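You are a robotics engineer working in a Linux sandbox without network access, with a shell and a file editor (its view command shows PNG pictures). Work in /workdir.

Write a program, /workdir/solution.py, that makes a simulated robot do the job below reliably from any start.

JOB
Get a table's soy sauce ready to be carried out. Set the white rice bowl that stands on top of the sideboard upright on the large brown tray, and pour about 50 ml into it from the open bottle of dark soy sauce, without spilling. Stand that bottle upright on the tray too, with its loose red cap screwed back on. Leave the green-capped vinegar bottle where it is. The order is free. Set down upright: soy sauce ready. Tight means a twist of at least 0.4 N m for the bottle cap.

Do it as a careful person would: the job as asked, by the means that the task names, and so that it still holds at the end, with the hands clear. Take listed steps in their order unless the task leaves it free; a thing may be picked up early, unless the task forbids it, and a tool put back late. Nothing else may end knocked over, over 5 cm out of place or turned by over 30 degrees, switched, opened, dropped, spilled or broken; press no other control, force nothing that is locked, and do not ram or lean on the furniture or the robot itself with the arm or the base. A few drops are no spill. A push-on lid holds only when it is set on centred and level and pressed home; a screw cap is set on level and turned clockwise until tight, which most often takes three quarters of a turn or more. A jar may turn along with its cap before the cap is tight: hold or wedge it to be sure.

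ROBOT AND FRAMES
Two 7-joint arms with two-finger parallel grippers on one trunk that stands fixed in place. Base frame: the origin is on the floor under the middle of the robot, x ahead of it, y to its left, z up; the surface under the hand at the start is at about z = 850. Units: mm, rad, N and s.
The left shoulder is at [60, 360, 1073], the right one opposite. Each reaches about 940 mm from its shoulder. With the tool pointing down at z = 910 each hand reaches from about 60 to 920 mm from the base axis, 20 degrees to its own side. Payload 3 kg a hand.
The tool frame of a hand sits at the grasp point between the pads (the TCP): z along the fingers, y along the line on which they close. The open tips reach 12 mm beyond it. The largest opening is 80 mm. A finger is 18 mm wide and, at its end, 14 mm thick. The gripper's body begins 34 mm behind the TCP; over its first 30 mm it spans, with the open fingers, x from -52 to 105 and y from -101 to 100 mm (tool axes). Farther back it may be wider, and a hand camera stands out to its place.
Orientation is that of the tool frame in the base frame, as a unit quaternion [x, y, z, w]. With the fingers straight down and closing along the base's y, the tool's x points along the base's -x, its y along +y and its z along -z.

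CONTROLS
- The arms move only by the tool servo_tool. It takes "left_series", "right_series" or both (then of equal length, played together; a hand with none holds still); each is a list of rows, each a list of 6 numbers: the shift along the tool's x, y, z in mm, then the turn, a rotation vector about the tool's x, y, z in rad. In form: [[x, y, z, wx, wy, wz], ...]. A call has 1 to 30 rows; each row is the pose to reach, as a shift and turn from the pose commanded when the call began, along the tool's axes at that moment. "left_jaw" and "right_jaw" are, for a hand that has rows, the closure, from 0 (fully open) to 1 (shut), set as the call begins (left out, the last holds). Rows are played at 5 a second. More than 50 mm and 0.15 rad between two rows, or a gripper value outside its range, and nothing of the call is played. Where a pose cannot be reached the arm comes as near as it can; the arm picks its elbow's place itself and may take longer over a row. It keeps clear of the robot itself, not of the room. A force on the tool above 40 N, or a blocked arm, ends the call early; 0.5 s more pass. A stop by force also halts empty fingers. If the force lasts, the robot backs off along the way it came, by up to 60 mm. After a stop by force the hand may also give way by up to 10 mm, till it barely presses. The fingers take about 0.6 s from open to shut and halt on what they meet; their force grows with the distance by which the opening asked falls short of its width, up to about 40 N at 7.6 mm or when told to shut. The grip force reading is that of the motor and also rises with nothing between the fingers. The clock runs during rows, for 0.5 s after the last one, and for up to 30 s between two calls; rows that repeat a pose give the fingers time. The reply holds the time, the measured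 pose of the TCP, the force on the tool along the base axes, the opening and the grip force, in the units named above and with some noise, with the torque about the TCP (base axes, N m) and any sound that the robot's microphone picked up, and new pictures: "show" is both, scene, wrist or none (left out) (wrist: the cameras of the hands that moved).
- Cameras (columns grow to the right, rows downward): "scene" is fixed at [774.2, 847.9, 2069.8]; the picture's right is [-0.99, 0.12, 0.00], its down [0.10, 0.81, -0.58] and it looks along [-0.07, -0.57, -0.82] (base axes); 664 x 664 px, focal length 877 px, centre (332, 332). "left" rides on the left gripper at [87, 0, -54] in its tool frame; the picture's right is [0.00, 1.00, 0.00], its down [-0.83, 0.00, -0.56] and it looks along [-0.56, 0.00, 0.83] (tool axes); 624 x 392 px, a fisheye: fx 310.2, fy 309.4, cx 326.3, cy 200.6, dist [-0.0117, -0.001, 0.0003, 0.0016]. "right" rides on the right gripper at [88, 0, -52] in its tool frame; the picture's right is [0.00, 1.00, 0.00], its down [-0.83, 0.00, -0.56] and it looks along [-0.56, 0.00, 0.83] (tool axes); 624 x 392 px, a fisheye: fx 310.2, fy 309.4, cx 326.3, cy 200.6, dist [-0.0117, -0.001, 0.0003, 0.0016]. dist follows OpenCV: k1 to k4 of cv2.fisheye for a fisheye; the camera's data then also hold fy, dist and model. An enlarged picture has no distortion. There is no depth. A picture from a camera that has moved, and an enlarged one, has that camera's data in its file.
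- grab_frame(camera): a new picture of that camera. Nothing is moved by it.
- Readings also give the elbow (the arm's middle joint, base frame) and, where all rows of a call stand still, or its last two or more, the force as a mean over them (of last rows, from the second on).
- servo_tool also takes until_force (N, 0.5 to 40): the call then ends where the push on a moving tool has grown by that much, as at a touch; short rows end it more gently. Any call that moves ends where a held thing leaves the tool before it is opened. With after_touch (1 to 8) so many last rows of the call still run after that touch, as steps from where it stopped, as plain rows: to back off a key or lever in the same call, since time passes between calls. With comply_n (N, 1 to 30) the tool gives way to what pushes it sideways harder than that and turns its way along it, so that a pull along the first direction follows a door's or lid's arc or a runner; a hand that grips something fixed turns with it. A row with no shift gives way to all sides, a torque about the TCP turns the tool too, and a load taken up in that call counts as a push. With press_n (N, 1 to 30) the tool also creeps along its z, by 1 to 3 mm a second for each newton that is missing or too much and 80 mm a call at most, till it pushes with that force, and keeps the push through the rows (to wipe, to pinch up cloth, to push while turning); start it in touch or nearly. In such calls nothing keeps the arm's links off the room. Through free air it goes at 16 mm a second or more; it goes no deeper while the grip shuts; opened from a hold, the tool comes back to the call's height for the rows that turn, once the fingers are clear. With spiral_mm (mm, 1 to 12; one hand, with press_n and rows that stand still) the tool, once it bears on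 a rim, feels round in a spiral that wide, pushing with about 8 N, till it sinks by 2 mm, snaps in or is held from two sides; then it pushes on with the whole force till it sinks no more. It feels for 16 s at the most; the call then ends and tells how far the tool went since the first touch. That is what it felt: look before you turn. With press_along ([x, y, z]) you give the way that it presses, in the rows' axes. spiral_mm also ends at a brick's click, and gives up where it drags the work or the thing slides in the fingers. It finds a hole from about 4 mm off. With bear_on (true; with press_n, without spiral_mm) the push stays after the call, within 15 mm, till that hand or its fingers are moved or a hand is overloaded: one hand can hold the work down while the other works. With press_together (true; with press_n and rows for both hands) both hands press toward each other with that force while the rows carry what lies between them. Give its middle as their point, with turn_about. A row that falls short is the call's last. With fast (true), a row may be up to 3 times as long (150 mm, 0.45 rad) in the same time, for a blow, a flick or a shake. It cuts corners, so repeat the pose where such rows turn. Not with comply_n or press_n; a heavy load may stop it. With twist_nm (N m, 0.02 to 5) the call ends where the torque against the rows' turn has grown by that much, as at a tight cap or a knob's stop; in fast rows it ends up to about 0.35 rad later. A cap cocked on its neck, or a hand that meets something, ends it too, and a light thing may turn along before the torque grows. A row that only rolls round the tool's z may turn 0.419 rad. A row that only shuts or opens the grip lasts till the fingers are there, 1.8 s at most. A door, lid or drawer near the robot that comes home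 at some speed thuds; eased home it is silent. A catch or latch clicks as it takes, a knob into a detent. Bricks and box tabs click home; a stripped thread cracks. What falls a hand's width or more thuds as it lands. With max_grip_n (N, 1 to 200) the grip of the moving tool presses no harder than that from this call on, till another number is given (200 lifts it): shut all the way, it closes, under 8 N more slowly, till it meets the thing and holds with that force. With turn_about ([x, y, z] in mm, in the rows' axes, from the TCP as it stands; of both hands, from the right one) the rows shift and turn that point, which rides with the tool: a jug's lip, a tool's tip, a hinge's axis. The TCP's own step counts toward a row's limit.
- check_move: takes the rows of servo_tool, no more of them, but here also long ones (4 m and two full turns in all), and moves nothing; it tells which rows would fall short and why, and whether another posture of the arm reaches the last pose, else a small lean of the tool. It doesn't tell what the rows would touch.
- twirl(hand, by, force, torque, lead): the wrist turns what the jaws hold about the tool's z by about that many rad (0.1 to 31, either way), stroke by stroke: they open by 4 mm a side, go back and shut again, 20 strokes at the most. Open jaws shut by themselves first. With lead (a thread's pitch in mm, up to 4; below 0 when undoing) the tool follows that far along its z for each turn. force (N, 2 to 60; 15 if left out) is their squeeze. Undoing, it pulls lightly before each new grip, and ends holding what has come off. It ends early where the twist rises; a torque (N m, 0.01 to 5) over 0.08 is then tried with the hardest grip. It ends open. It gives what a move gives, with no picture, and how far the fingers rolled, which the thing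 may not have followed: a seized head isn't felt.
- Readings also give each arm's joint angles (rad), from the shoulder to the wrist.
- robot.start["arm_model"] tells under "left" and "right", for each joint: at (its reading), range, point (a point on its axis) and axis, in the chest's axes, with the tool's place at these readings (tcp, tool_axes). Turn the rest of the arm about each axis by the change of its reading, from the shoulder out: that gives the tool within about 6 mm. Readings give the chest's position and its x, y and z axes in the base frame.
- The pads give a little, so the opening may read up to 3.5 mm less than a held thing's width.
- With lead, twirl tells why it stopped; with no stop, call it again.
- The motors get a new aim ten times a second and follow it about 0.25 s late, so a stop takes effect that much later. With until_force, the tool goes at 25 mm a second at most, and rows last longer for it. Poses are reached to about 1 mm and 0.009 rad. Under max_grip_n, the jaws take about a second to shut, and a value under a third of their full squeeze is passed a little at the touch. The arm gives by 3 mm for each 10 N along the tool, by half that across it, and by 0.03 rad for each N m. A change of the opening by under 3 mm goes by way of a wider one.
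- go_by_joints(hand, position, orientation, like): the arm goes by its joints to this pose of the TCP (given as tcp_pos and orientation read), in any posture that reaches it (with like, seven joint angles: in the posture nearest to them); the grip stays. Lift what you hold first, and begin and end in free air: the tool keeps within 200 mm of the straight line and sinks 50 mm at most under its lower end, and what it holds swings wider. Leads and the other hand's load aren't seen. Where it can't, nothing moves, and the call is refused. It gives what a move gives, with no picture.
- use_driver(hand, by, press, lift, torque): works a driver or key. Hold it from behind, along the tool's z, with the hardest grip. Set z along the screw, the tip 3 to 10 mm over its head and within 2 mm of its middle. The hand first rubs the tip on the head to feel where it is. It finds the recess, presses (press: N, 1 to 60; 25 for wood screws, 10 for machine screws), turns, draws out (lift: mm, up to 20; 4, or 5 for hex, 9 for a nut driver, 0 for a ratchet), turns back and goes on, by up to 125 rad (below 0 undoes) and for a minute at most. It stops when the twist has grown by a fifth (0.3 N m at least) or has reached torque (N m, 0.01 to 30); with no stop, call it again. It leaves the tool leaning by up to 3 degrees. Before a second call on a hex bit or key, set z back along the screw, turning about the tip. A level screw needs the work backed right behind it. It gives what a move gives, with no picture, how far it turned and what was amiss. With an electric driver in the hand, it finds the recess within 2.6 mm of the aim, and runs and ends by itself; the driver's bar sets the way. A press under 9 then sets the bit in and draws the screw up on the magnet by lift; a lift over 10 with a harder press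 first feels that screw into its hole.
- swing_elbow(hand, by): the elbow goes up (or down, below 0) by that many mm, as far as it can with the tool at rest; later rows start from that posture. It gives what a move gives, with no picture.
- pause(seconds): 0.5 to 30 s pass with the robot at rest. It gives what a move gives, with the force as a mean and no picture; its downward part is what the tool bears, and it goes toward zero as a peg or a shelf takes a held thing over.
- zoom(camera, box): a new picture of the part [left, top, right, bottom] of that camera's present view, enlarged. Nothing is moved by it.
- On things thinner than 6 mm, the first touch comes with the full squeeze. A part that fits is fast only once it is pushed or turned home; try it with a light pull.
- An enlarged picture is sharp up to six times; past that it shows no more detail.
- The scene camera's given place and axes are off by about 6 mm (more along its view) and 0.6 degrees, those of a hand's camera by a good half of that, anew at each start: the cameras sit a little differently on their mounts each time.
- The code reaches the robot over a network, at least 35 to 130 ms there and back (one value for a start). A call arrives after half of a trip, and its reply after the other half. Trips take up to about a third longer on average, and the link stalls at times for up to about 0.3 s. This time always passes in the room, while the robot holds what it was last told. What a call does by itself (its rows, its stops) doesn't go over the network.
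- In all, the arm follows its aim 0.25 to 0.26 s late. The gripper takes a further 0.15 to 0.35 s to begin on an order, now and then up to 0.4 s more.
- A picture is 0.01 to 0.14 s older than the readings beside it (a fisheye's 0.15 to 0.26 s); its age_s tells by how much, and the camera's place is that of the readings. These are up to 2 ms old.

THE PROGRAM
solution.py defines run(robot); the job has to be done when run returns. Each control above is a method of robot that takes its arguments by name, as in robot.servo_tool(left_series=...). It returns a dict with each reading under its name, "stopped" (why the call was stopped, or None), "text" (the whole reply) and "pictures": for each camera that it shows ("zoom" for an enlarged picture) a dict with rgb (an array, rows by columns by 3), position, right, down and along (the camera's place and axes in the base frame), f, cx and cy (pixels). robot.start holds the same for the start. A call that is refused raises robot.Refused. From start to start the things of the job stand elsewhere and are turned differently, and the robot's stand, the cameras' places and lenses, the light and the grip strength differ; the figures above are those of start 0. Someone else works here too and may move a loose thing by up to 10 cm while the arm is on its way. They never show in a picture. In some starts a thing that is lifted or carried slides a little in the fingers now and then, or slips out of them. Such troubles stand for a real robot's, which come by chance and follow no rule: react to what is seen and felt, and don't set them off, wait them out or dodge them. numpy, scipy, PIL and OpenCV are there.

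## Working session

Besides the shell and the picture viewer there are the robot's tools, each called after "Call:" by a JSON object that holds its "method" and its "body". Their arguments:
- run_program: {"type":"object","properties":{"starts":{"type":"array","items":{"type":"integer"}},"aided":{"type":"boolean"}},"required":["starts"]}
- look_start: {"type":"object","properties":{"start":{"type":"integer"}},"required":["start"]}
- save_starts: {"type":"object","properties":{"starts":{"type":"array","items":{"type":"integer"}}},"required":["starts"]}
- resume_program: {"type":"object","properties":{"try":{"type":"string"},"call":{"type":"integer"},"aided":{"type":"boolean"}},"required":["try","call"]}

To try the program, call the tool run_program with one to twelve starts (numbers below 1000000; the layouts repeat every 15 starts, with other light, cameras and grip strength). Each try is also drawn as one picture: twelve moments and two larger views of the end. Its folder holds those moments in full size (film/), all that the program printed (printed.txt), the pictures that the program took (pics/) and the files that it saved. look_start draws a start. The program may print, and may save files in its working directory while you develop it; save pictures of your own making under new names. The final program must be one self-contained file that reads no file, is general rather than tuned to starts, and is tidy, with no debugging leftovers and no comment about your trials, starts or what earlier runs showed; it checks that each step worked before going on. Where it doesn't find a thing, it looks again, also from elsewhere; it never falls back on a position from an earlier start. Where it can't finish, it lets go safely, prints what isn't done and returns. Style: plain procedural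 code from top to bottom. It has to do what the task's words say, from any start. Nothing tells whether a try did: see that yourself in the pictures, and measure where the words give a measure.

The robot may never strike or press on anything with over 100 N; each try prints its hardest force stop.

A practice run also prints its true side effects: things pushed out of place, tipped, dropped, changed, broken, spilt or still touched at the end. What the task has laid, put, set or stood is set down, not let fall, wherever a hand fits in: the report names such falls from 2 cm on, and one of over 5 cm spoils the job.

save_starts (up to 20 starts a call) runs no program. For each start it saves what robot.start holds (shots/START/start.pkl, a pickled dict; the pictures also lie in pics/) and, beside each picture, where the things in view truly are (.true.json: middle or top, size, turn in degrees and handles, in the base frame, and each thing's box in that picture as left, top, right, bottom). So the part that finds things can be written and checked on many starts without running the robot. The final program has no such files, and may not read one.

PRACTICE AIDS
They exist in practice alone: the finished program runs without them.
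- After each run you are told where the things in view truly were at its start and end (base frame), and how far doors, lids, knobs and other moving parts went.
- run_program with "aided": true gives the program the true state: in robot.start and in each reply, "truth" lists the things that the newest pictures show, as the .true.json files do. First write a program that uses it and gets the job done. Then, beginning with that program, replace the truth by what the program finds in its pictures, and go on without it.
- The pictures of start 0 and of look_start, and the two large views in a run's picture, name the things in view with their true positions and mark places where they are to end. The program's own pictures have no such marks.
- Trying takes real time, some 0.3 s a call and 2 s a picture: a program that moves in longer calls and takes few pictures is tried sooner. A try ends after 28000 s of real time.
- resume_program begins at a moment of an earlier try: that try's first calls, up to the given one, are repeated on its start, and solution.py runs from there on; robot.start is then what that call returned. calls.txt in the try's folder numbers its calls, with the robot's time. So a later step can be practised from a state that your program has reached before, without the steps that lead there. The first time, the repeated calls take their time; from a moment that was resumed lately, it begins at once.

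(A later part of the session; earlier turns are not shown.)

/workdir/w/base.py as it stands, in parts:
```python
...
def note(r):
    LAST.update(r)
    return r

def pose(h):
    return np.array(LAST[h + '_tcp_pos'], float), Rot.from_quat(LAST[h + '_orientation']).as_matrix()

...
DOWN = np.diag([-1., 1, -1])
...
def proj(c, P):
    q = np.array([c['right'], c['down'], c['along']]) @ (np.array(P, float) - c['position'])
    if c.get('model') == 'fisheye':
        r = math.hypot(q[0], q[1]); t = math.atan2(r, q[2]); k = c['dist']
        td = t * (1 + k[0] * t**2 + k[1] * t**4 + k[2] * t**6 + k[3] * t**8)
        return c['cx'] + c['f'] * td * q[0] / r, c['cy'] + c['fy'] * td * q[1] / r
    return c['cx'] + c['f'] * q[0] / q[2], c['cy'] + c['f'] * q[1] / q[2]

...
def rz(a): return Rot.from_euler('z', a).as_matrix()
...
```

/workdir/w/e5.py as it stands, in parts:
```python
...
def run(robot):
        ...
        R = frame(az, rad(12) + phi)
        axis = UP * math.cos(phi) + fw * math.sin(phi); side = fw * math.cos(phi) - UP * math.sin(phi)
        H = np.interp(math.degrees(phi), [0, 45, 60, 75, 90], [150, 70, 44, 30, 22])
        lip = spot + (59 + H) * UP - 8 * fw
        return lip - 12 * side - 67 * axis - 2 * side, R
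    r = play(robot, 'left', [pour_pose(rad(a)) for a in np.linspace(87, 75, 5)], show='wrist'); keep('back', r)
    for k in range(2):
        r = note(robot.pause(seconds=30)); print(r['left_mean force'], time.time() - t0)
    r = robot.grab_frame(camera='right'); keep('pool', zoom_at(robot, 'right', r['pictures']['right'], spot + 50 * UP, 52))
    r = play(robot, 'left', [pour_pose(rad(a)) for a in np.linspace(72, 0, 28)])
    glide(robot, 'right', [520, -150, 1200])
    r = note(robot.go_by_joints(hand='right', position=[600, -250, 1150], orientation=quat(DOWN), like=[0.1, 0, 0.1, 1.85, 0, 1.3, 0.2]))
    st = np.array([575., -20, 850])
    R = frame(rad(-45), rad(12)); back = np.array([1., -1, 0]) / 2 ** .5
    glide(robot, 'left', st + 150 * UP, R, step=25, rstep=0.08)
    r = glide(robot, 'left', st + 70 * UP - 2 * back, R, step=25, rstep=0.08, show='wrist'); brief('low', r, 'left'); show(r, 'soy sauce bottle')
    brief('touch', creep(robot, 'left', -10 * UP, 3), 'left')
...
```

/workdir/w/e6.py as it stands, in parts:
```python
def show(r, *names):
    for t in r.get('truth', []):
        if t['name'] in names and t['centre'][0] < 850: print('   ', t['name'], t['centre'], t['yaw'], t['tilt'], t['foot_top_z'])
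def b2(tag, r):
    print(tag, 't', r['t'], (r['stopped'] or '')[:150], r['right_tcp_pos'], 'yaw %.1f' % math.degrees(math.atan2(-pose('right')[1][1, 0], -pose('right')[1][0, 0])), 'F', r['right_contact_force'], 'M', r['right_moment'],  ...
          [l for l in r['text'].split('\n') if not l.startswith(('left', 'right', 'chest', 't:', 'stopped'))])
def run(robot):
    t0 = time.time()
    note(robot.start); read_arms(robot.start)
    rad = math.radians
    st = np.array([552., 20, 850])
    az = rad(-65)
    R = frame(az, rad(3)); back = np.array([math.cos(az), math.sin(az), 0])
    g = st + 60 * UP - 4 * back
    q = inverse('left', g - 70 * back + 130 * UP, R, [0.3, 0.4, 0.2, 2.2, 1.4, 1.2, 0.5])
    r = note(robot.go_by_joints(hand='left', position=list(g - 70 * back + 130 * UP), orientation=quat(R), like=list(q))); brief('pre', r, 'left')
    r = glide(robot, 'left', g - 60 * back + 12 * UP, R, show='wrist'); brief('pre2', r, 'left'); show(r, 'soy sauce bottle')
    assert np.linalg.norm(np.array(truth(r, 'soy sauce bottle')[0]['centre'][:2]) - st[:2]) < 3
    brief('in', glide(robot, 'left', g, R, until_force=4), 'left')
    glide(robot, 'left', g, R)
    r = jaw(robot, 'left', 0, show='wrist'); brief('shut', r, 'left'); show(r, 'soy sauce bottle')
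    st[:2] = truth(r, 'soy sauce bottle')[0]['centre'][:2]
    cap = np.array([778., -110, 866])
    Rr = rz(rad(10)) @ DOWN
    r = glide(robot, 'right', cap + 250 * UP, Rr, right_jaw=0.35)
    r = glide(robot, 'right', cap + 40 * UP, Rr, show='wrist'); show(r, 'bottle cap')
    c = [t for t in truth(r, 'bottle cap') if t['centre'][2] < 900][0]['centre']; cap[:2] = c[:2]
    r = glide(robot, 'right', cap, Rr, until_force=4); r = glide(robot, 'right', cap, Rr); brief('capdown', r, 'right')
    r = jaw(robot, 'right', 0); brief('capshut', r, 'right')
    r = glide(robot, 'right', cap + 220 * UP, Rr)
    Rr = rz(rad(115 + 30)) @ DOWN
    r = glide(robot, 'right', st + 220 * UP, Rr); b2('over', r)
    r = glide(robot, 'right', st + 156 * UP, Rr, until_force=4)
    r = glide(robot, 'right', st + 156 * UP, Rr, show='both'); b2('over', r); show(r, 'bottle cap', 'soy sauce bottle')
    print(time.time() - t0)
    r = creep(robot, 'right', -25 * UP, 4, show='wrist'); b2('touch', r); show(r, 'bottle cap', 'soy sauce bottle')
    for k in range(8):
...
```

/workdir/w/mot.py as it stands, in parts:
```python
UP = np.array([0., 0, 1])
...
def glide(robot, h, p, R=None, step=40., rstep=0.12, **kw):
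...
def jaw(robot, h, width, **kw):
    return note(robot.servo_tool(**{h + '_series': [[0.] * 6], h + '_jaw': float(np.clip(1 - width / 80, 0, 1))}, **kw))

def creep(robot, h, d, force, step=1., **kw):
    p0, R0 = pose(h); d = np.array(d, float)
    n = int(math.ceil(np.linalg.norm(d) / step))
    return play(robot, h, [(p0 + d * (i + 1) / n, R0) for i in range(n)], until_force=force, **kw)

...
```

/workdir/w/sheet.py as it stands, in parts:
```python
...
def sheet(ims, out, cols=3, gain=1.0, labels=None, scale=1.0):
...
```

Call:
{"method": "run_program", "body": {"starts": [2,17], "aided": true}}

```text
start 2: the program ran to its end; ended at 70 s after 34 calls; force stops 0; side effects: soy bottle is still touched; soy bottle/cap is still touched; picture: runs/008_start2/film.png
truly, at the start (base frame, mm): rice bowl middle [545.0, -153.0, 879.0], turned -95.0 degrees; tray top [712.0, 381.0, 854.0], turned 79.0 degrees; soy sauce bottle middle [552.0, 20.0, 916.0], turned -44.0 degrees; cooking pot lid middle [771.0, -470.0, 1065.0], turned -90.0 degrees; bottle cap middle [858.0, -230.0, 978.0], turned 90.0 degrees; electric cooking pot heat dial middle [641.0, -470.0, 902.0], turned to 210.0 degrees (shut 210.0, open 0.0); electric cooking pot middle [771.0, -470.0, 945.0], turned -90.0 degrees; vinegar bottle middle [858.0, -230.0, 916.0], turned 90.0 degrees; bottle cap middle [778.0, -110.0, 858.0], turned 90.0 degrees; lid middle [878.0, -80.0, 957.0], turned -95.0 degrees; electric cooking pot plug middle [988.0, -310.0, 1020.0], turned -90.0 degrees; tea tin middle [878.0, -80.0, 906.0], turned -95.0 degrees; canteen tray middle [712.0, 381.0, 861.0], turned 79.0 degrees; electric cooking pot cord middle [934.0, -356.0, 883.0]
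truly, at the end (base frame, mm): rice bowl middle [545.0, -153.0, 879.0], turned -95.0 degrees; tray top [712.0, 381.0, 854.0], turned 79.0 degrees; soy sauce bottle middle [551.0, 21.0, 917.0], turned -50.0 degrees; bottle cap middle [551.0, 21.0, 979.0], turned -42.0 degrees; lid middle [878.0, -80.0, 957.0], turned -95.0 degrees; tea tin middle [878.0, -80.0, 906.0], turned -95.0 degrees; bottle cap middle [858.0, -230.0, 978.0], turned 90.0 degrees; canteen tray middle [712.0, 381.0, 861.0], turned 79.0 degrees; vinegar bottle middle [858.0, -230.0, 916.0], turned 90.0 degrees
truly, parts that move: electric cooking pot heat dial turns from 210 (shut) to 0 (open) degrees: 210 at the start, 210 to 210 on the way, 210 at the end; top left sideboard drawer slides from 0 (shut) to 388 (open) mm: 0 at the start, 0 to 0 on the way, 0 at the end
03, 0.02, -0.02] LM [-0.01, 0.07, 0.01] w 28.9 []
turn t 48.3  [551.5, 19.7, 984.7] yaw 85.1 F [-1.5, -1.1, 4.7] M [-0.05, 0.07, 0.01] LM [0.02, 0.11, -0.03] w 28.9 []
    soy sauce bottle [551.0, 20.0, 917.0] -44.0 0 [850.0, 983.0]
    bottle cap [551.0, 20.0, 980.0] 105.0 0 [972.0, 988.0]
open t 50.2  [551.4, 19.5, 984.7] yaw 85.1 F [-0.3, 0.6, 0.7] M [0.01, 0.0, -0.04] LM [0.02, 0.02, -0.01] w 40.0 []
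back t 52.1  [551.4, 20.0, 981.1] yaw 144.8 F [-0.9, -0.2, 0.1] M [0.01, -0.02, -0.02] LM [0.04, 0.04, 0.03] w 40.0 []
    bottle cap [551.0, 20.0, 980.0] 105.0 0 [972.0, 988.0]
shut t 53.1  [551.3, 20.1, 981.1] yaw 144.7 F [-1.1, -0.4, -0.5] M [-0.05, -0.02, 0.01] LM [0.02, 0.04, 0.03] w 29.2 []
turn t 54.9  [551.4, 20.2, 980.4] yaw 84.5 F [-1.2, -1.9, 4.6] M [-0.04, 0.04, 0.02] LM [-0.1, 0.09, -0.04] w 29.2 []
    soy sauce bottle [551.0, 20.0, 917.0] -44.0 0 [850.0, 983.0]
    bottle cap [551.0, 20.0, 980.0] 45.0 0 [971.0, 988.0]
open t 56.9  [551.4, 20.0, 980.4] yaw 84.6 F [0.1, -0.5, 0.4] M [0.0, 0.02, 0.03] LM [0.04, 0.07, 0.02] w 40.0 []
back t 58.7  [551.4, 19.7, 977.8] yaw 145.4 F [-0.5, 0.0, -0.7] M [0.03, 0.02, -0.01] LM [0.0, -0.01, 0.01] w 40.0 []
    bottle cap [551.0, 20.0, 980.0] 45.0 0 [972.0, 988.0]
shut t 60.0  [551.3, 19.9, 977.8] yaw 145.3 F [-0.1, 0.3, 0.6] M [0.0, 0.01, -0.01] LM [-0.02, -0.02, -0.01] w 28.6 []
turn t 61.8  [551.3, 19.7, 977.3] yaw 85.4 F [-1.4, -0.2, 4.4] M [0.02, 0.04, 0.04] LM [-0.01, 0.1, -0.01] w 28.6 []
    soy sauce bottle [551.0, 20.0, 916.0] -44.0 0 [850.0, 983.0]
    bottle cap [551.0, 20.0, 979.0] -15.0 0 [971.0, 987.0]
open t 63.8  [551.3, 19.6, 977.4] yaw 85.4 F [-0.6, -1.1, -0.7] M [0.01, 0.02, 0.01] LM [-0.04, 0.03, -0.01] w 39.8 []
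back t 65.6  [551.8, 19.5, 974.6] yaw 144.8 F [-0.5, -1.1, 0.1] M [-0.01, 0.01, 0.0] LM [-0.04, 0.08, -0.02] w 39.8 []
    bottle cap [551.0, 20.0, 979.0] -15.0 0 [971.0, 987.0]
shut t 67.0  [551.9, 19.4, 974.7] yaw 144.8 F [0.7, -0.2, -0.1] M [-0.03, 0.02, 0.02] LM [0.0, 0.01, -0.02] w 28.7 []
turn t 68.7 stopped in row 4 (right hand): the torque grew by the amount asked; the commanded pose is now the measured one [551.4, 19.1, 974.4] yaw 112.3 F [-0.1, 0.0, -0.1] M [0.02, 0.0, -0.22] LM [-0.04, 0.02, 0.22] w 28.5 []
    soy sauce bottle [551.0, 21.0, 917.0] -50.0 0 [850.0, 983.0]
    bottle cap [551.0, 21.0, 979.0] -42.0 0 [971.0, 987.0]
end t 70.3  [551.4, 19.2, 974.4] yaw 112.3 F [0.9, 0.7, 0.9] M [-0.01, 0.03, -0.28] LM [-0.02, -0.02, 0.22] w 28.5 []
259.4521014690399

start 17: the program ran to its end; ended at 67 s after 34 calls; force stops 0; side effects: soy bottle is still touched; soy bottle/cap is still touched; picture: runs/008_start17/film.png
truly, at the start (base frame, mm): rice bowl middle [545.0, -153.0, 879.0], turned -95.0 degrees; tray top [712.0, 381.0, 854.0], turned 79.0 degrees; soy sauce bottle middle [552.0, 20.0, 916.0], turned -44.0 degrees; canteen tray middle [712.0, 381.0, 861.0], turned 79.0 degrees; cooking pot lid middle [771.0, -470.0, 1065.0], turned -90.0 degrees; electric cooking pot heat dial middle [641.0, -470.0, 902.0], turned to 210.0 degrees (shut 210.0, open 0.0); bottle cap middle [858.0, -230.0, 978.0], turned 90.0 degrees
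truly, at the end (base frame, mm): rice bowl middle [545.0, -153.0, 879.0], turned -95.0 degrees; tray top [712.0, 381.0, 854.0], turned 79.0 degrees; soy sauce bottle middle [552.0, 20.0, 917.0], turned -49.0 degrees; bottle cap middle [551.0, 19.0, 979.0], turned -41.0 degrees; top left sideboard drawer middle [675.0, -77.0, 667.0], slid to 0.0 (shut 0.0, open 388.0); lid middle [878.0, -80.0, 957.0], turned -95.0 degrees; tea tin middle [878.0, -80.0, 906.0], turned -95.0 degrees; bottle cap middle [858.0, -230.0, 978.0], turned 90.0 degrees; canteen tray middle [712.0, 381.0, 861.0], turned 79.0 degrees; vinegar bottle middle [858.0, -230.0, 916.0], turned 90.0 degrees
truly, parts that move: electric cooking pot heat dial turns from 210 (shut) to 0 (open) degrees: 210 at the start, 210 to 210 on the way, 210 at the end; top left sideboard drawer slides from 0 (shut) to 388 (open) mm: 0 at the start, 0 to 0 on the way, 0 at the end
[0.03, 0.0, 0.0] LM [0.01, 0.01, -0.03] w 28.8 []
turn t 46.7  [551.7, 20.6, 986.4] yaw 85.1 F [-0.5, 2.7, 4.7] M [0.0, 0.07, -0.04] LM [0.09, -0.04, -0.03] w 28.8 []
    soy sauce bottle [552.0, 20.0, 917.0] -44.0 0 [850.0, 983.0]
    bottle cap [551.0, 20.0, 980.0] 104.0 0 [972.0, 988.0]
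open t 48.3  [551.7, 20.7, 986.4] yaw 85.1 F [0.1, 0.1, 0.0] M [0.02, -0.01, -0.02] LM [-0.03, 0.02, -0.01] w 39.6 []
back t 50.1  [550.8, 19.6, 983.5] yaw 145.4 F [0.0, -0.2, -0.5] M [0.01, 0.02, -0.03] LM [-0.03, 0.03, -0.01] w 39.6 []
    bottle cap [552.0, 20.0, 980.0] 104.0 0 [972.0, 988.0]
shut t 51.2  [550.9, 19.9, 983.5] yaw 144.8 F [0.6, 0.8, -0.1] M [0.03, 0.02, 0.02] LM [-0.03, -0.04, 0.02] w 28.9 []
turn t 53.0  [551.4, 20.7, 982.9] yaw 85.1 F [1.2, 0.3, 7.0] M [0.11, 0.17, 0.01] LM [-0.2, -0.07, 0.02] w 28.9 []
    soy sauce bottle [551.0, 20.0, 917.0] -44.0 0 [850.0, 983.0]
    bottle cap [551.0, 20.0, 980.0] 45.0 0 [971.0, 988.0]
open t 54.5  [551.5, 20.6, 982.9] yaw 85.1 F [0.6, -0.6, -0.2] M [-0.02, 0.01, 0.0] LM [-0.07, 0.06, 0.01] w 39.9 []
back t 56.3  [551.3, 19.4, 980.8] yaw 144.8 F [-0.4, -0.2, -0.9] M [0.01, 0.01, 0.02] LM [-0.05, 0.02, 0.01] w 39.9 []
    bottle cap [552.0, 20.0, 980.0] 45.0 0 [971.0, 988.0]
shut t 57.5  [551.5, 19.5, 981.0] yaw 144.8 F [0.9, 0.8, 0.7] M [-0.04, 0.0, 0.04] LM [-0.05, -0.02, -0.03] w 28.5 []
turn t 59.2  [550.9, 19.8, 980.5] yaw 84.9 F [0.9, -0.1, 4.1] M [-0.12, 0.34, 0.06] LM [-0.09, -0.22, -0.06] w 28.5 []
    soy sauce bottle [551.0, 20.0, 917.0] -45.0 1 [850.0, 983.0]
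    bottle cap [551.0, 20.0, 979.0] -15.0 1 [971.0, 987.0]
open t 61.1  [551.1, 19.7, 980.6] yaw 84.9 F [0.9, -0.7, 0.4] M [0.0, 0.01, 0.0] LM [-0.1, 0.0, -0.01] w 39.6 []
back t 62.9  [550.7, 18.4, 978.1] yaw 145.2 F [-0.8, -0.4, -0.6] M [0.01, -0.04, 0.03] LM [-0.08, -0.05, -0.03] w 39.6 []
    bottle cap [552.0, 20.0, 979.0] -15.0 1 [971.0, 987.0]
shut t 64.1  [551.5, 18.7, 978.7] yaw 145.2 F [2.3, 1.4, -0.5] M [0.01, -0.02, -0.03] LM [-0.02, -0.15, 0.01] w 28.7 []
turn t 65.4 stopped in row 4 (right hand): the torque grew by the amount asked; the commanded pose is now the measured one [551.7, 19.2, 978.3] yaw 118.8 F [2.2, 1.8, -0.7] M [-0.06, 0.03, -0.48] LM [0.12, -0.12, 0.46] w 28.7 []
    soy sauce bottle [552.0, 20.0, 917.0] -49.0 1 [850.0, 984.0]
    bottle cap [551.0, 19.0, 979.0] -41.0 1 [971.0, 987.0]
end t 67.0  [551.7, 19.2, 978.4] yaw 118.9 F [2.1, 0.4, 1.1] M [-0.09, 0.05, -0.49] LM [0.04, -0.12, 0.5] w 28.7 []
274.9748146533966
```

```bash
cd /workdir; cut -c1-300 runs/008_start2/printed.txt
```

```text
pre t 3.8 None [520.6, 87.0, 1039.7] F [0.6, 0.4, 0.5] None M [-0.02, 0.0, -0.02] w 80.1 0.0 q [0.194, -0.059, 0.113, 2.583, 2.189, 1.124, 0.496] []
pre2 t 5.4 None [525.5, 78.1, 922.3] F [-0.7, 0.0, 0.1] None M [-0.01, -0.01, 0.0] w 80.1 0.1 q [0.119, 0.295, 0.171, 2.506, 2.236, 1.26, 0.236] []
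    soy sauce bottle [552.0, 20.0, 916.0] -44.0 0 [850.0, 983.0]
in t 8.5 None [550.2, 23.9, 910.5] F [0.0, -0.3, 0.7] None M [0.02, 0.01, 0.05] w 80.1 0.1 q [0.178, 0.412, 0.216, 2.358, 2.321, 1.194, 0.218] []
shut t 11.1 None [549.8, 23.1, 910.2] F [-0.2, 0.5, -0.6] [0.15, 0.29, 0.09] M [0.0, 0.04, 0.0] w 48.8 31.2 q [0.182, 0.41, 0.216, 2.356, 2.323, 1.185, 0.215] []
    soy sauce bottle [551.0, 20.0, 917.0] -44.0 0 [850.0, 983.0]
    bottle cap [778.0, -110.0, 858.0] 90.0 0 [850.0, 866.0]
capdown t 19.0 None [777.9, -109.7, 866.4] F [-0.2, 0.4, 0.6] None M [-0.02, 0.0, -0.02] w 52.0 0.1 q [0.26, 0.92, 0.115, 1.192, -0.106, 1.037, 0.211] []
capshut t 20.7 None [777.7, -109.9, 865.9] F [0.5, -0.3, -0.4] [-0.19, -0.11, 0.0] M [-0.02, 0.03, -0.01] w 28.6 31.0 q [0.257, 0.913, 0.115, 1.211, -0.106, 1.018, 0.209] []
over t 30.8  [551.0, 19.9, 1070.1] yaw 144.8 F [-0.1, -0.1, -0.5] M [-0.03, 0.0, 0.0] LM [-0.01, 0.02, -0.03] w 28.6 []
over t 34.8  [550.6, 20.1, 1005.4] yaw 144.9 F [0.2, -0.3, 0.5] M [0.03, 0.03, 0.0] LM [-0.01, 0.05, 0.0] w 28.6 []
    soy sauce bottle [551.0, 20.0, 917.0] -44.0 0 [850.0, 983.0]
    bottle cap [550.0, 20.0, 998.0] -135.0 0 [989.0, 1006.0]
88.05974459648132
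touch t 39.5 stopped in row 20 (right hand): the force on the tool changed by as much as was asked; the commanded pose now lies on the row's line, as far along as  [551.5, 20.0, 989.2] yaw 144.9 F [0.2, -1.0, -0.4] M [-0.03, 0.01, -0.07] LM [-0.04, 0.01, 0.02] w 28.6 []
    soy sauce bottle [551.0, 20.0, 917.0] -44.0 0 [850.0, 983.0]
    bottle cap [551.0, 20.0, 982.0] -135.0 0 [973.0, 990.0]
turn t 41.3  [551.5, 20.0, 988.6] yaw 85.1 F [-2.9, -0.9, 6.2] M [-0.01, 0.04, 0.01] LM [-0.03, 0.09, 0.02] w 28.6 []
    soy sauce bottle [552.0, 20.0, 917.0] -44.0 0 [850.0, 983.0]
    bottle cap [552.0, 20.0, 981.0] 165.0 0 [973.0, 989.0]
open t 43.3  [551.4, 19.8, 988.6] yaw 85.2 F [-0.6, 0.6, -0.6] M [-0.02, 0.01, -0.01] LM [0.05, 0.01, -0.01] w 39.7 []
back t 45.2  [551.8, 20.1, 985.5] yaw 144.8 F [0.6, -0.6, 0.2] M [-0.02, -0.01, -0.01] LM [0.06, 0.05, 0.02] w 39.7 []
    bottle cap [551.0, 20.0, 981.0] 165.0 0 [973.0, 989.0]
shut t 46.5  [551.6, 20.1, 985.5] yaw 144.7 F [-1.7, -0.7, -0.3] M [0.03, 0.02, -0.02] LM [-0.01, 0.07, 0.01] w 28.9 []
turn t 48.3  [551.5, 19.7, 984.7] yaw 85.1 F [-1.5, -1.1, 4.7] M [-0.05, 0.07, 0.01] LM [0.02, 0.11, -0.03] w 28.9 []
    soy sauce bottle [551.0, 20.0, 917.0] -44.0 0 [850.0, 983.0]
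    bottle cap [551.0, 20.0, 980.0] 105.0 0 [972.0, 988.0]
open t 50.2  [551.4, 19.5, 984.7] yaw 85.1 F [-0.3, 0.6, 0.7] M [0.01, 0.0, -0.04] LM [0.02, 0.02, -0.01] w 40.0 []
back t 52.1  [551.4, 20.0, 981.1] yaw 144.8 F [-0.9, -0.2, 0.1] M [0.01, -0.02, -0.02] LM [0.04, 0.04, 0.03] w 40.0 []
    bottle cap [551.0, 20.0, 980.0] 105.0 0 [972.0, 988.0]
shut t 53.1  [551.3, 20.1, 981.1] yaw 144.7 F [-1.1, -0.4, -0.5] M [-0.05, -0.02, 0.01] LM [0.02, 0.04, 0.03] w 29.2 []
turn t 54.9  [551.4, 20.2, 980.4] yaw 84.5 F [-1.2, -1.9, 4.6] M [-0.04, 0.04, 0.02] LM [-0.1, 0.09, -0.04] w 29.2 []
    soy sauce bottle [551.0, 20.0, 917.0] -44.0 0 [850.0, 983.0]
    bottle cap [551.0, 20.0, 980.0] 45.0 0 [971.0, 988.0]
open t 56.9  [551.4, 20.0, 980.4] yaw 84.6 F [0.1, -0.5, 0.4] M [0.0, 0.02, 0.03] LM [0.04, 0.07, 0.02] w 40.0 []
back t 58.7  [551.4, 19.7, 977.8] yaw 145.4 F [-0.5, 0.0, -0.7] M [0.03, 0.02, -0.01] LM [0.0, -0.01, 0.01] w 40.0 []
    bottle cap [551.0, 20.0, 980.0] 45.0 0 [972.0, 988.0]
shut t 60.0  [551.3, 19.9, 977.8] yaw 145.3 F [-0.1, 0.3, 0.6] M [0.0, 0.01, -0.01] LM [-0.02, -0.02, -0.01] w 28.6 []
turn t 61.8  [551.3, 19.7, 977.3] yaw 85.4 F [-1.4, -0.2, 4.4] M [0.02, 0.04, 0.04] LM [-0.01, 0.1, -0.01] w 28.6 []
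    soy sauce bottle [551.0, 20.0, 916.0] -44.0 0 [850.0, 983.0]
    bottle cap [551.0, 20.0, 979.0] -15.0 0 [971.0, 987.0]
open t 63.8  [551.3, 19.6, 977.4] yaw 85.4 F [-0.6, -1.1, -0.7] M [0.01, 0.02, 0.01] LM [-0.04, 0.03, -0.01] w 39.8 []
back t 65.6  [551.8, 19.5, 974.6] yaw 144.8 F [-0.5, -1.1, 0.1] M [-0.01, 0.01, 0.0] LM [-0.04, 0.08, -0.02] w 39.8 []
    bottle cap [551.0, 20.0, 979.0] -15.0 0 [971.0, 987.0]
shut t 67.0  [551.9, 19.4, 974.7] yaw 144.8 F [0.7, -0.2, -0.1] M [-0.03, 0.02, 0.02] LM [0.0, 0.01, -0.02] w 28.7 []
turn t 68.7 stopped in row 4 (right hand): the torque grew by the amount asked; the commanded pose is now the measured one [551.4, 19.1, 974.4] yaw 112.3 F [-0.1, 0.0, -0.1] M [0.02, 0.0, -0.22] LM [-0.04, 0.02, 0.22] w 28.5 []
    soy sauce bottle [551.0, 21.0, 917.0] -50.0 0 [850.0, 983.0]
    bottle cap [551.0, 21.0, 979.0] -42.0 0 [971.0, 987.0]
end t 70.3  [551.4, 19.2, 974.4] yaw 112.3 F [0.9, 0.7, 0.9] M [-0.01, 0.03, -0.28] LM [-0.02, -0.02, 0.22] w 28.5 []
259.4521014690399
```

```bash
cd /workdir; python3 - <<'EOF'
s=open('w/e6.py').read()
s=s[:s.index('def run')]+'''
def run(robot):
    t0 = time.time()
    rad = math.radians
    note(robot.pause(seconds=0.5))
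    R0 = rz(rad(145)) @ DOWN; R1 = rz(rad(85)) @ DOWN
    for k in range(12):
        r = note(robot.servo_tool(right_series=[[0, 0, 0, 0, 0, rad(2)]] * 2, show='wrist' if k % 4 == 3 else 'none')); b2('step', r); show(r, 'bottle cap', 'soy sauce bottle')
    st = np.array([551.3, 20, 850])
    for k in range(8):
        r = jaw(robot, 'right', 40)
        r = glide(robot, 'right', st + 137 * UP, R1, rstep=0.3)
        r = jaw(robot, 'right', 0)
        r = glide(robot, 'right', st + 138.5 * UP, R0, rstep=0.3); b2('undo', r)
    r = glide(robot, 'right', st + 160 * UP, R0, until_force=6, show='wrist'); b2('off', r); show(r, 'bottle cap', 'soy sauce bottle')
    if r['stopped']: return
    for off in (1, 2, 3, 4.5):
        p = st + 156 * UP + off * np.array([math.cos(rad(-65)), math.sin(rad(-65)), 0])
        glide(robot, 'right', p, R0); r = glide(robot, 'right', p, R0); b2('hover %s' % off, r)
        r = creep(robot, 'right', -20 * UP, 5, show='wrist'); b2('touch', r); show(r, 'bottle cap', 'soy sauce bottle')
        glide(robot, 'right', pose('right')[0] * [1, 1, 0] + 1006 * UP, R0)
    print(time.time() - t0)
'''
open('w/e7.py','w').write(s)
EOF
cat w/base.py w/kin.py w/mot.py w/e7.py > solution.py
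```

```text
(no output)
```

Call:
{"method": "resume_program", "body": {"try": "008_start2", "call": 34, "aided": true}}

```text
start 2: the program ran to its end; ended at 159 s after 62 calls; force stops 0; side effects: soy bottle is still touched; soy bottle/cap is still touched; picture: runs/009_start2/film.png
truly, at the start (base frame, mm): rice bowl middle [545.0, -153.0, 879.0], turned -95.0 degrees; tray top [712.0, 381.0, 854.0], turned 79.0 degrees; soy sauce bottle middle [552.0, 20.0, 916.0], turned -44.0 degrees; cooking pot lid middle [771.0, -470.0, 1065.0], turned -90.0 degrees; bottle cap middle [858.0, -230.0, 978.0], turned 90.0 degrees; electric cooking pot heat dial middle [641.0, -470.0, 902.0], turned to 210.0 degrees (shut 210.0, open 0.0); electric cooking pot middle [771.0, -470.0, 945.0], turned -90.0 degrees; vinegar bottle middle [858.0, -230.0, 916.0], turned 90.0 degrees; bottle cap middle [778.0, -110.0, 858.0], turned 90.0 degrees; lid middle [878.0, -80.0, 957.0], turned -95.0 degrees; electric cooking pot plug middle [988.0, -310.0, 1020.0], turned -90.0 degrees; tea tin middle [878.0, -80.0, 906.0], turned -95.0 degrees; canteen tray middle [712.0, 381.0, 861.0], turned 79.0 degrees; electric cooking pot cord middle [934.0, -356.0, 883.0]
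truly, at the end (base frame, mm): rice bowl middle [545.0, -153.0, 879.0], turned -95.0 degrees; tray top [712.0, 381.0, 854.0], turned 79.0 degrees; soy sauce bottle middle [552.0, 19.0, 917.0], turned -50.0 degrees; bottle cap middle [554.0, 15.0, 1001.0], turned 51.0 degrees; top left sideboard drawer middle [675.0, -77.0, 667.0], slid to 0.0 (shut 0.0, open 388.0); lid middle [878.0, -80.0, 957.0], turned -95.0 degrees; tea tin middle [878.0, -80.0, 906.0], turned -95.0 degrees; bottle cap middle [858.0, -230.0, 978.0], turned 90.0 degrees; canteen tray middle [712.0, 381.0, 861.0], turned 79.0 degrees; vinegar bottle middle [858.0, -230.0, 916.0], turned 90.0 degrees
truly, parts that move: electric cooking pot heat dial turns from 210 (shut) to 0 (open) degrees: 210 at the start, 210 to 210 on the way, 210 at the end; top left sideboard drawer slides from 0 (shut) to 388 (open) mm: 0 at the start, 0 to 0 on the way, 0 at the end
7.8] yaw 144.8 F [-0.4, -1.4, 0.3] M [0.01, 0.0, 0.01] LM [-0.04, -0.04, 0.04] w 29.3 []
undo t 126.1  [550.8, 19.9, 988.7] yaw 145.1 F [0.6, -0.5, 0.4] M [0.04, 0.03, -0.02] LM [-0.02, -0.03, -0.01] w 28.7 []
undo t 132.2  [550.7, 19.3, 988.0] yaw 145.1 F [0.9, -0.4, -0.1] M [0.02, 0.0, 0.0] LM [-0.02, 0.0, 0.01] w 28.9 []
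off t 133.7  [551.0, 20.2, 1010.1] yaw 145.0 F [-0.7, -0.6, -0.4] M [0.02, -0.01, 0.04] LM [-0.01, 0.0, -0.01] w 28.9 []
    soy sauce bottle [552.0, 19.0, 917.0] -50.0 0 [850.0, 983.0]
    bottle cap [552.0, 19.0, 1005.0] 51.0 0 [997.0, 1013.0]
hover 1 t 135.4  [552.0, 18.9, 1006.4] yaw 145.0 F [0.2, 0.0, 0.8] M [-0.03, -0.02, 0.0] LM [0.0, 0.03, 0.02] w 28.9 []
touch t 140.0  [551.5, 19.5, 986.7] yaw 145.0 F [-0.9, -1.5, 0.4] M [-0.01, 0.06, 0.01] LM [0.02, -0.08, 0.01] w 28.9 []
    soy sauce bottle [552.0, 19.0, 917.0] -50.0 0 [850.0, 983.0]
    bottle cap [553.0, 19.0, 982.0] 51.0 0 [974.0, 990.0]
hover 2 t 142.7  [552.1, 17.9, 1006.8] yaw 144.9 F [-1.0, -0.4, -1.1] M [0.01, 0.0, 0.02] LM [0.04, 0.01, 0.02] w 28.9 []
touch t 146.2 stopped in row 14 (right hand): the force on the tool changed by as much as was asked; the commanded pose now lies on the row's line, as far along as  [552.5, 18.1, 996.5] yaw 144.9 F [-0.2, 0.2, 0.7] M [0.0, 0.03, 0.03] LM [-0.02, -0.03, -0.02] w 28.9 []
    soy sauce bottle [552.0, 19.0, 917.0] -50.0 0 [850.0, 983.0]
    bottle cap [553.0, 17.0, 991.0] 51.0 1 [983.0, 999.0]
hover 3 t 148.6  [552.5, 17.0, 1005.6] yaw 144.8 F [-0.2, -0.3, -0.8] M [0.0, -0.03, 0.01] LM [0.0, -0.03, 0.0] w 28.9 []
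touch t 152.1 stopped in row 14 (right hand): the force on the tool changed by as much as was asked; the commanded pose now lies on the row's line, as far along as  [552.5, 17.2, 996.7] yaw 144.8 F [0.0, -0.9, 0.7] M [0.02, 0.02, 0.01] LM [-0.03, -0.03, 0.0] w 28.9 []
    soy sauce bottle [552.0, 19.0, 917.0] -50.0 0 [850.0, 983.0]
    bottle cap [553.0, 17.0, 991.0] 51.0 1 [983.0, 999.0]
hover 4.5 t 154.5  [552.8, 16.4, 1006.1] yaw 144.8 F [0.2, 0.7, 0.1] M [-0.02, 0.01, -0.02] LM [0.01, -0.02, 0.01] w 28.9 []
touch t 158.0 stopped in row 14 (right hand): the force on the tool changed by as much as was asked; the commanded pose now lies on the row's line, as far along as  [553.2, 16.2, 996.4] yaw 144.8 F [0.2, -1.1, 0.5] M [0.01, -0.01, 0.0] LM [0.01, -0.02, 0.02] w 28.9 []
    soy sauce bottle [552.0, 19.0, 917.0] -50.0 0 [850.0, 983.0]
    bottle cap [554.0, 15.0, 991.0] 51.0 0 [983.0, 999.0]
264.6983096599579
```

```bash
cd /workdir; cut -c1-200 runs/009_start2/printed.txt | head -40
```

```text
step t 70.5  [552.4, 18.7, 975.7] yaw 112.7 F [0.1, -0.2, -0.7] M [0.0, 0.02, 0.17] LM [0.04, -0.05, -0.11] w 28.3 []
    soy sauce bottle [552.0, 20.0, 917.0] -49.0 0 [850.0, 983.0]
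    bottle cap [552.0, 20.0, 979.0] -42.0 0 [971.0, 987.0]
step t 71.6  [552.3, 18.7, 975.7] yaw 111.8 F [-0.2, -0.2, -0.2] M [0.02, -0.03, 0.54] LM [0.01, -0.01, -0.52] w 28.3 []
    soy sauce bottle [552.0, 20.0, 917.0] -50.0 0 [850.0, 983.0]
    bottle cap [552.0, 20.0, 979.0] -43.0 0 [971.0, 987.0]
step t 72.6  [552.2, 18.5, 975.7] yaw 109.4 F [-0.7, -1.2, 0.0] M [-0.03, 0.03, 0.62] LM [-0.04, 0.03, -0.6] w 28.3 []
    soy sauce bottle [552.0, 19.0, 917.0] -51.0 0 [850.0, 983.0]
    bottle cap [552.0, 19.0, 979.0] -45.0 0 [971.0, 987.0]
step t 73.6  [552.1, 18.5, 975.7] yaw 107.6 F [0.6, -1.4, 0.3] M [0.0, -0.02, 0.68] LM [-0.02, -0.05, -0.64] w 28.6 []
    soy sauce bottle [552.0, 19.0, 917.0] -51.0 0 [850.0, 983.0]
    bottle cap [552.0, 19.0, 979.0] -46.0 0 [971.0, 987.0]
step t 74.7  [552.4, 18.8, 975.7] yaw 105.7 F [-1.0, -2.6, -0.6] M [0.0, 0.02, 0.73] LM [-0.06, 0.01, -0.69] w 28.6 []
    soy sauce bottle [552.0, 19.0, 917.0] -52.0 0 [850.0, 983.0]
    bottle cap [552.0, 19.0, 979.0] -48.0 0 [971.0, 987.0]
step t 75.7  [552.3, 18.6, 975.7] yaw 103.6 F [-0.8, -2.2, 0.1] M [0.02, -0.03, 0.74] LM [-0.04, -0.01, -0.75] w 28.6 []
    soy sauce bottle [552.0, 19.0, 917.0] -52.0 0 [850.0, 983.0]
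    bottle cap [552.0, 19.0, 979.0] -49.0 0 [971.0, 987.0]
step t 76.8  [552.3, 18.6, 975.6] yaw 101.9 F [-1.9, -1.9, 0.1] M [0.01, 0.02, 0.75] LM [-0.07, 0.01, -0.71] w 28.6 []
    soy sauce bottle [552.0, 19.0, 917.0] -52.0 0 [850.0, 983.0]
    bottle cap [552.0, 19.0, 979.0] -51.0 0 [971.0, 987.0]
step t 77.8  [552.4, 18.8, 975.6] yaw 99.7 F [-1.0, -2.5, 1.3] M [-0.02, -0.01, 0.75] LM [-0.12, 0.04, -0.72] w 28.6 []
    soy sauce bottle [552.0, 19.0, 917.0] -52.0 0 [850.0, 983.0]
    bottle cap [552.0, 20.0, 979.0] -53.0 0 [971.0, 987.0]
step t 78.8  [552.2, 18.7, 975.6] yaw 97.9 F [0.1, -0.2, 0.2] M [0.02, 0.01, 0.76] LM [-0.04, -0.01, -0.71] w 28.6 []
    soy sauce bottle [552.0, 19.0, 917.0] -52.0 0 [850.0, 983.0]
    bottle cap [552.0, 19.0, 979.0] -54.0 0 [970.0, 987.0]
step t 79.9  [552.1, 18.8, 975.6] yaw 95.9 F [-0.5, -0.9, -0.1] M [0.0, -0.01, 0.71] LM [-0.02, -0.02, -0.69] w 29.2 []
    soy sauce bottle [552.0, 19.0, 917.0] -52.0 0 [850.0, 983.0]
    bottle cap [552.0, 19.0, 979.0] -54.0 0 [970.0, 987.0]
step t 80.9  [552.0, 19.2, 975.4] yaw 93.9 F [0.4, -0.1, -0.9] M [0.02, 0.01, 0.65] LM [0.08, -0.01, -0.62] w 29.3 []
    soy sauce bottle [552.0, 19.0, 917.0] -51.0 0 [850.0, 983.0]
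    bottle cap [552.0, 19.0, 979.0] -53.0 0 [970.0, 987.0]
step t 81.9  [552.4, 19.1, 975.5] yaw 91.7 F [-0.8, -0.6, -0.4] M [-0.04, -0.02, 0.62] LM [-0.05, 0.03, -0.64] w 28.9 []
    soy sauce bottle [552.0, 19.0, 917.0] -51.0 0 [850.0, 983.0]
    bottle cap [552.0, 19.0, 979.0] -53.0 0 [970.0, 987.0]
undo t 87.0  [551.8, 19.2, 987.6] yaw 145.3 F [2.5, -1.2, -0.6] M [-0.04, -0.13, -0.03] LM [-0.11, -0.11, 0.02] w 28.7 []
undo t 93.2  [551.3, 20.3, 988.4] yaw 144.8 F [0.0, -0.1, 1.1] M [0.13, -0.03, 0.03] LM [-0.07, 0.07, 0.04] w 28.6 []
undo t 100.3  [551.4, 19.5, 988.1] yaw 144.7 F [0.6, 0.5, -1.6] M [0.02, 0.0, 0.0] LM [-0.07, -0.03, -0.01] w 28.9 []
undo t 107.2  [551.1, 19.9, 988.2] yaw 144.7 F [1.3, -1.5, 0.8] M [0.01, 0.03, 0.0] LM [-0.11, -0.05, 0.0] w 28.7 []
```

```bash
cd /workdir; cat > w/m1.py <<'EOF'
import pickle,numpy as np,cv2,sys
sys.path.insert(0,'w'); from sheet import sheet
from scipy.optimize import least_squares
from scipy.ndimage import map_coordinates
exec(open('w/base.py').read())
np.set_printoptions(precision=2,suppress=True,linewidth=200)
S=pickle.load(open('runs/007_start2/saved.pkl','rb')); S6=pickle.load(open('runs/006_start2/saved.pkl','rb'))
def P(c,X):
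    q=(X-c['position'])@np.array([c['right'],c['down'],c['along']]).T
    return np.c_[c['cx']+c['f']*q[:,0]/q[:,2],c['cy']+c['f']*q[:,1]/q[:,2]]
def circ(x,y,z,r,a): return np.c_[x+r*np.cos(a),y+r*np.sin(a),np.full(len(a),z)]
def edges(c,x,y,z,r,a,sign,w):
    g=c['rgb'].astype(float).mean(2); s=np.arange(-w,w,0.05); out=[]
    for ai in a:
        uv=P(c,np.c_[x+(r+s)*np.cos(ai),y+(r+s)*np.sin(ai),np.full(len(s),z)])
        v=map_coordinates(cv2.GaussianBlur(g,(0,0),1.0),[uv[:,1],uv[:,0]],order=1); d=np.gradient(v)*sign
        out.append(uv[np.argmax(d)])
    return np.array(out)
def back(c,uv,z):
    d=np.c_[(uv[:,0]-c['cx'])/c['f'],(uv[:,1]-c['cy'])/c['f'],np.ones(len(uv))]@np.array([c['right'],c['down'],c['along']])
    return c['position']+d*((z-c['position'][2])/d[:,2])[:,None]
ims=[]
for name,r in [('final',S['pool'])]+[(k,S6[k]) for k in ('z84','z86','z88','z90')]:
    c=r['pictures']['zoom']
    az=math.atan2(424-c['position'][1],689-c['position'][0])
    a=az+np.radians(np.r_[-115:-35:3,35:115:3])
    E=edges(c,689,424,912.5,53.5,a,-1,7)
    f=least_squares(lambda p:np.hypot(*(back(c,E,p[2])[:,:2]-p[:2]).T)-53.5,[689,424,912],loss='soft_l1',f_scale=.2)
    x,y,z=f.x
    a=az+np.radians(np.r_[-80:80:3])
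    g=[37,z-37]
    if name=='z84': g=[30,z-46]
    if name=='z86': g=[33,z-43]
    for w in (7,3):
        E2=edges(c,x,y,g[1],g[0],a,1,w)
        f2=least_squares(lambda p:np.hypot(*(back(c,E2,p[1])[:,:2]-[x,y]).T)-p[0],g,loss='soft_l1',f_scale=.2); g=f2.x
    print(name,'rim',f.x,np.median(abs(f.fun)),'pool r %.2f below rim %.2f'%(g[0],z-g[1]),np.median(abs(f2.fun)))
    im=c['rgb'].copy()
    for u,v in np.r_[E,E2]: cv2.circle(im,(int(u),int(v)),1,(255,255,0),-1)
    ims.append(im)
c=S['overs']['pictures']['zoom']; u,v=proj(c,[575,-21,915]); ims.append(cv2.resize(c['rgb'][int(v-160):int(v+150),int(u-155):int(u+155)],None,fx=2,fy=2)); print(c['position'],c['f'])
sheet(ims,'w/v.png',3,1.3)
EOF
python3 w/m1.py
```

```text
final rim [688.99 427.1  915.02] 0.08359003889561123 pool r 38.29 below rim 36.43 0.10415669093551827
z84 rim [687.8  427.28 915.37] 0.09673799547056916 pool r 32.34 below rim 44.69 0.07441161191699308
z86 rim [687.81 427.31 915.4 ] 0.084891464596204 pool r 34.22 below rim 43.92 0.11557702946597814
z88 rim [687.95 427.38 915.3 ] 0.09674322903726562 pool r 38.16 below rim 37.82 0.1293666287024422
z90 rim [687.96 427.38 915.3 ] 0.09617606322284189 pool r 38.52 below rim 36.35 0.10263547031820508
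[ 759.5  787.4 1706. ] 2417.0
```

View /workdir/w/v.png

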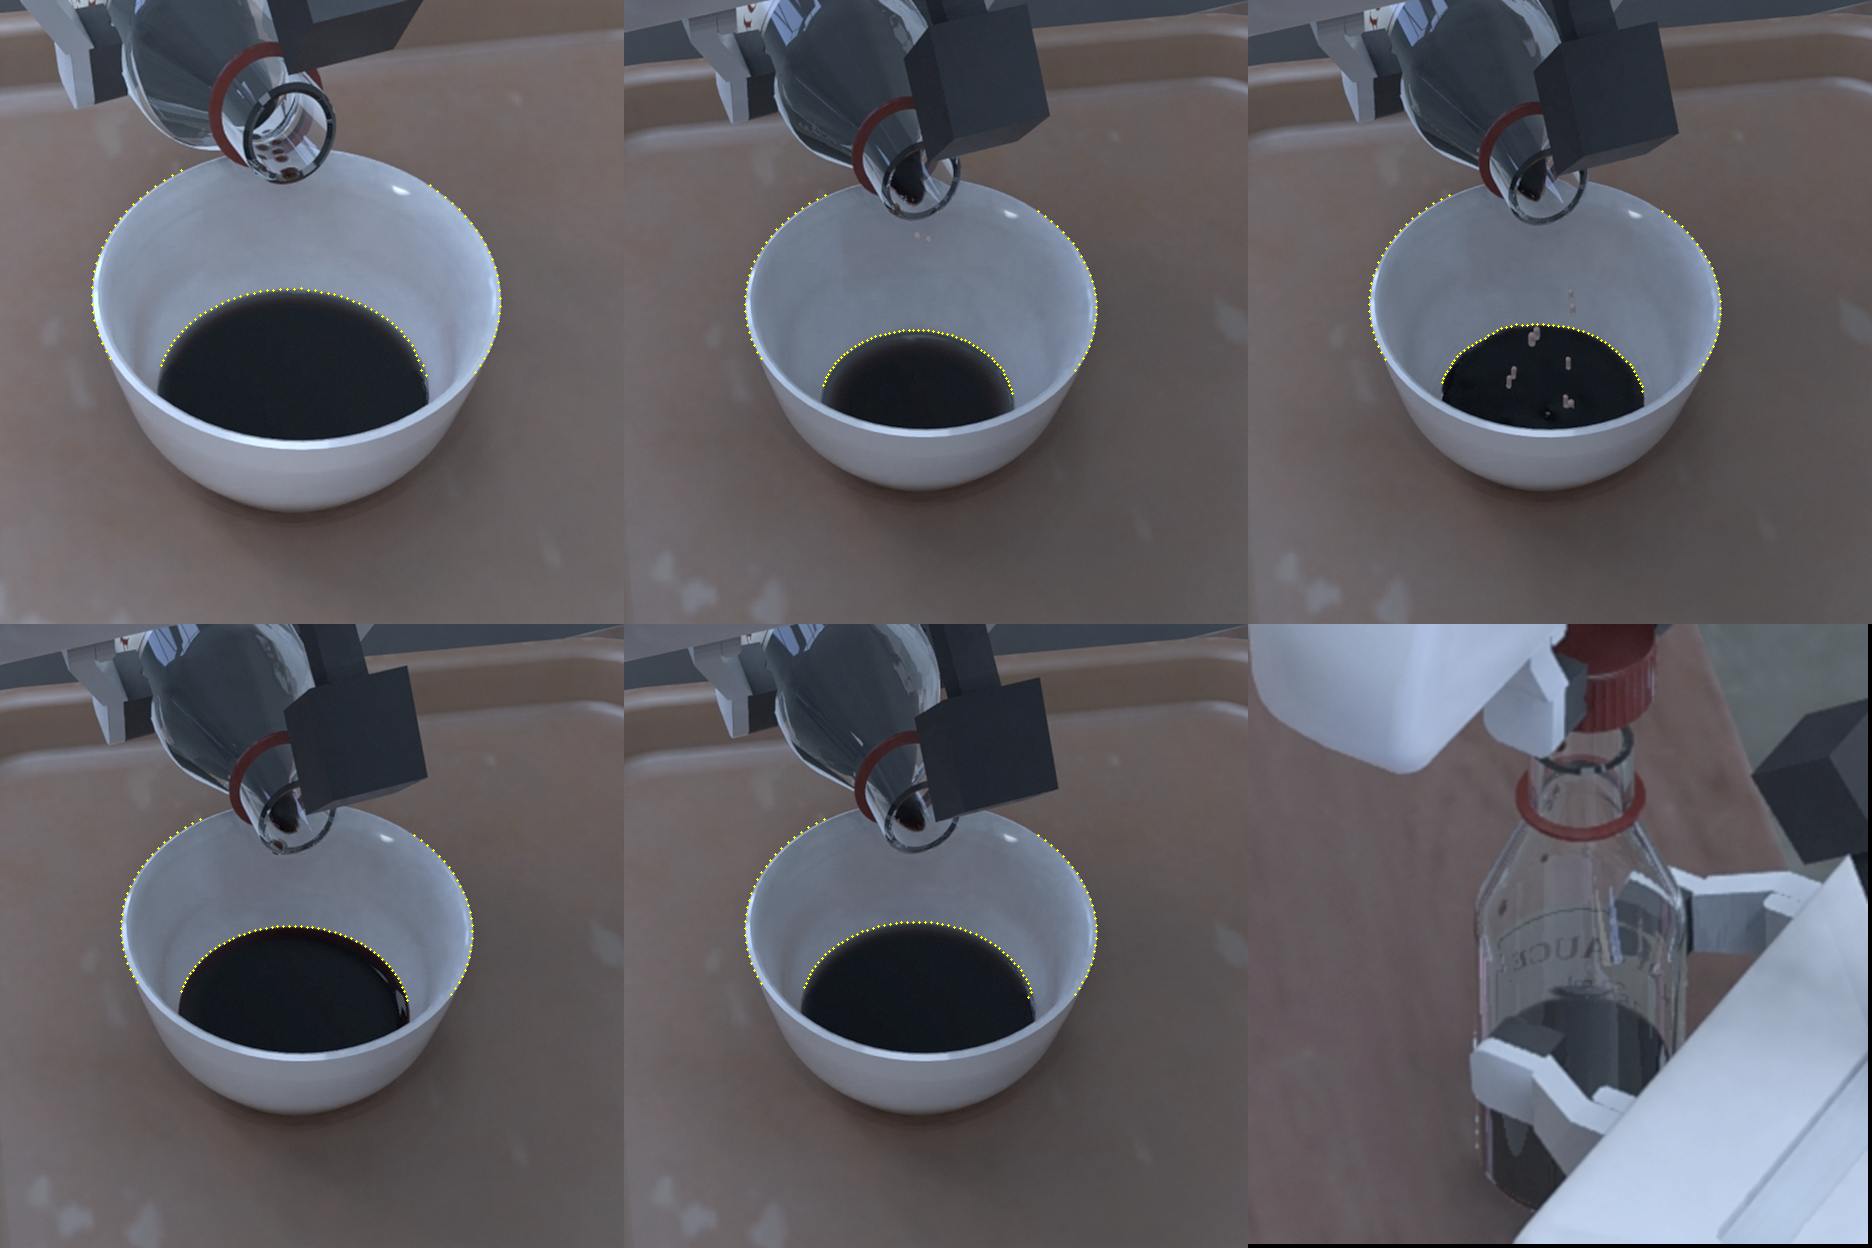

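Call:
{"method": "save_starts", "body": {"starts": [20,21,22,23,24,25,26,27,28,29,30,31,32,33,34,35,36,37,38,39]}}

```text
shots/20: start.pkl, pics/000_scene.true.json, pics/000_right.true.json, pics/000_left.true.json
shots/21: start.pkl, pics/000_scene.true.json, pics/000_right.true.json, pics/000_left.true.json
shots/22: start.pkl, pics/000_scene.true.json, pics/000_right.true.json, pics/000_left.true.json
shots/23: start.pkl, pics/000_scene.true.json, pics/000_right.true.json, pics/000_left.true.json
shots/24: start.pkl, pics/000_scene.true.json, pics/000_right.true.json, pics/000_left.true.json
shots/25: start.pkl, pics/000_scene.true.json, pics/000_right.true.json, pics/000_left.true.json
shots/26: start.pkl, pics/000_scene.true.json, pics/000_right.true.json, pics/000_left.true.json
shots/27: start.pkl, pics/000_scene.true.json, pics/000_right.true.json, pics/000_left.true.json
shots/28: start.pkl, pics/000_scene.true.json, pics/000_right.true.json, pics/000_left.true.json
shots/29: start.pkl, pics/000_scene.true.json, pics/000_right.true.json, pics/000_left.true.json
shots/30: start.pkl, pics/000_scene.true.json, pics/000_right.true.json, pics/000_left.true.json
shots/31: start.pkl, pics/000_scene.true.json, pics/000_right.true.json, pics/000_left.true.json
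shots/32: start.pkl, pics/000_scene.true.json, pics/000_right.true.json, pics/000_left.true.json
shots/33: start.pkl, pics/000_scene.true.json, pics/000_right.true.json, pics/000_left.true.json
shots/34: start.pkl, pics/000_scene.true.json, pics/000_right.true.json, pics/000_left.true.json
shots/35: start.pkl, pics/000_scene.true.json, pics/000_right.true.json, pics/000_left.true.json
shots/36: start.pkl, pics/000_scene.true.json, pics/000_right.true.json, pics/000_left.true.json
shots/37: start.pkl, pics/000_scene.true.json, pics/000_right.true.json, pics/000_left.true.json
shots/38: start.pkl, pics/000_scene.true.json, pics/000_right.true.json, pics/000_left.true.json
shots/39: start.pkl, pics/000_scene.true.json, pics/000_right.true.json, pics/000_left.true.json
```

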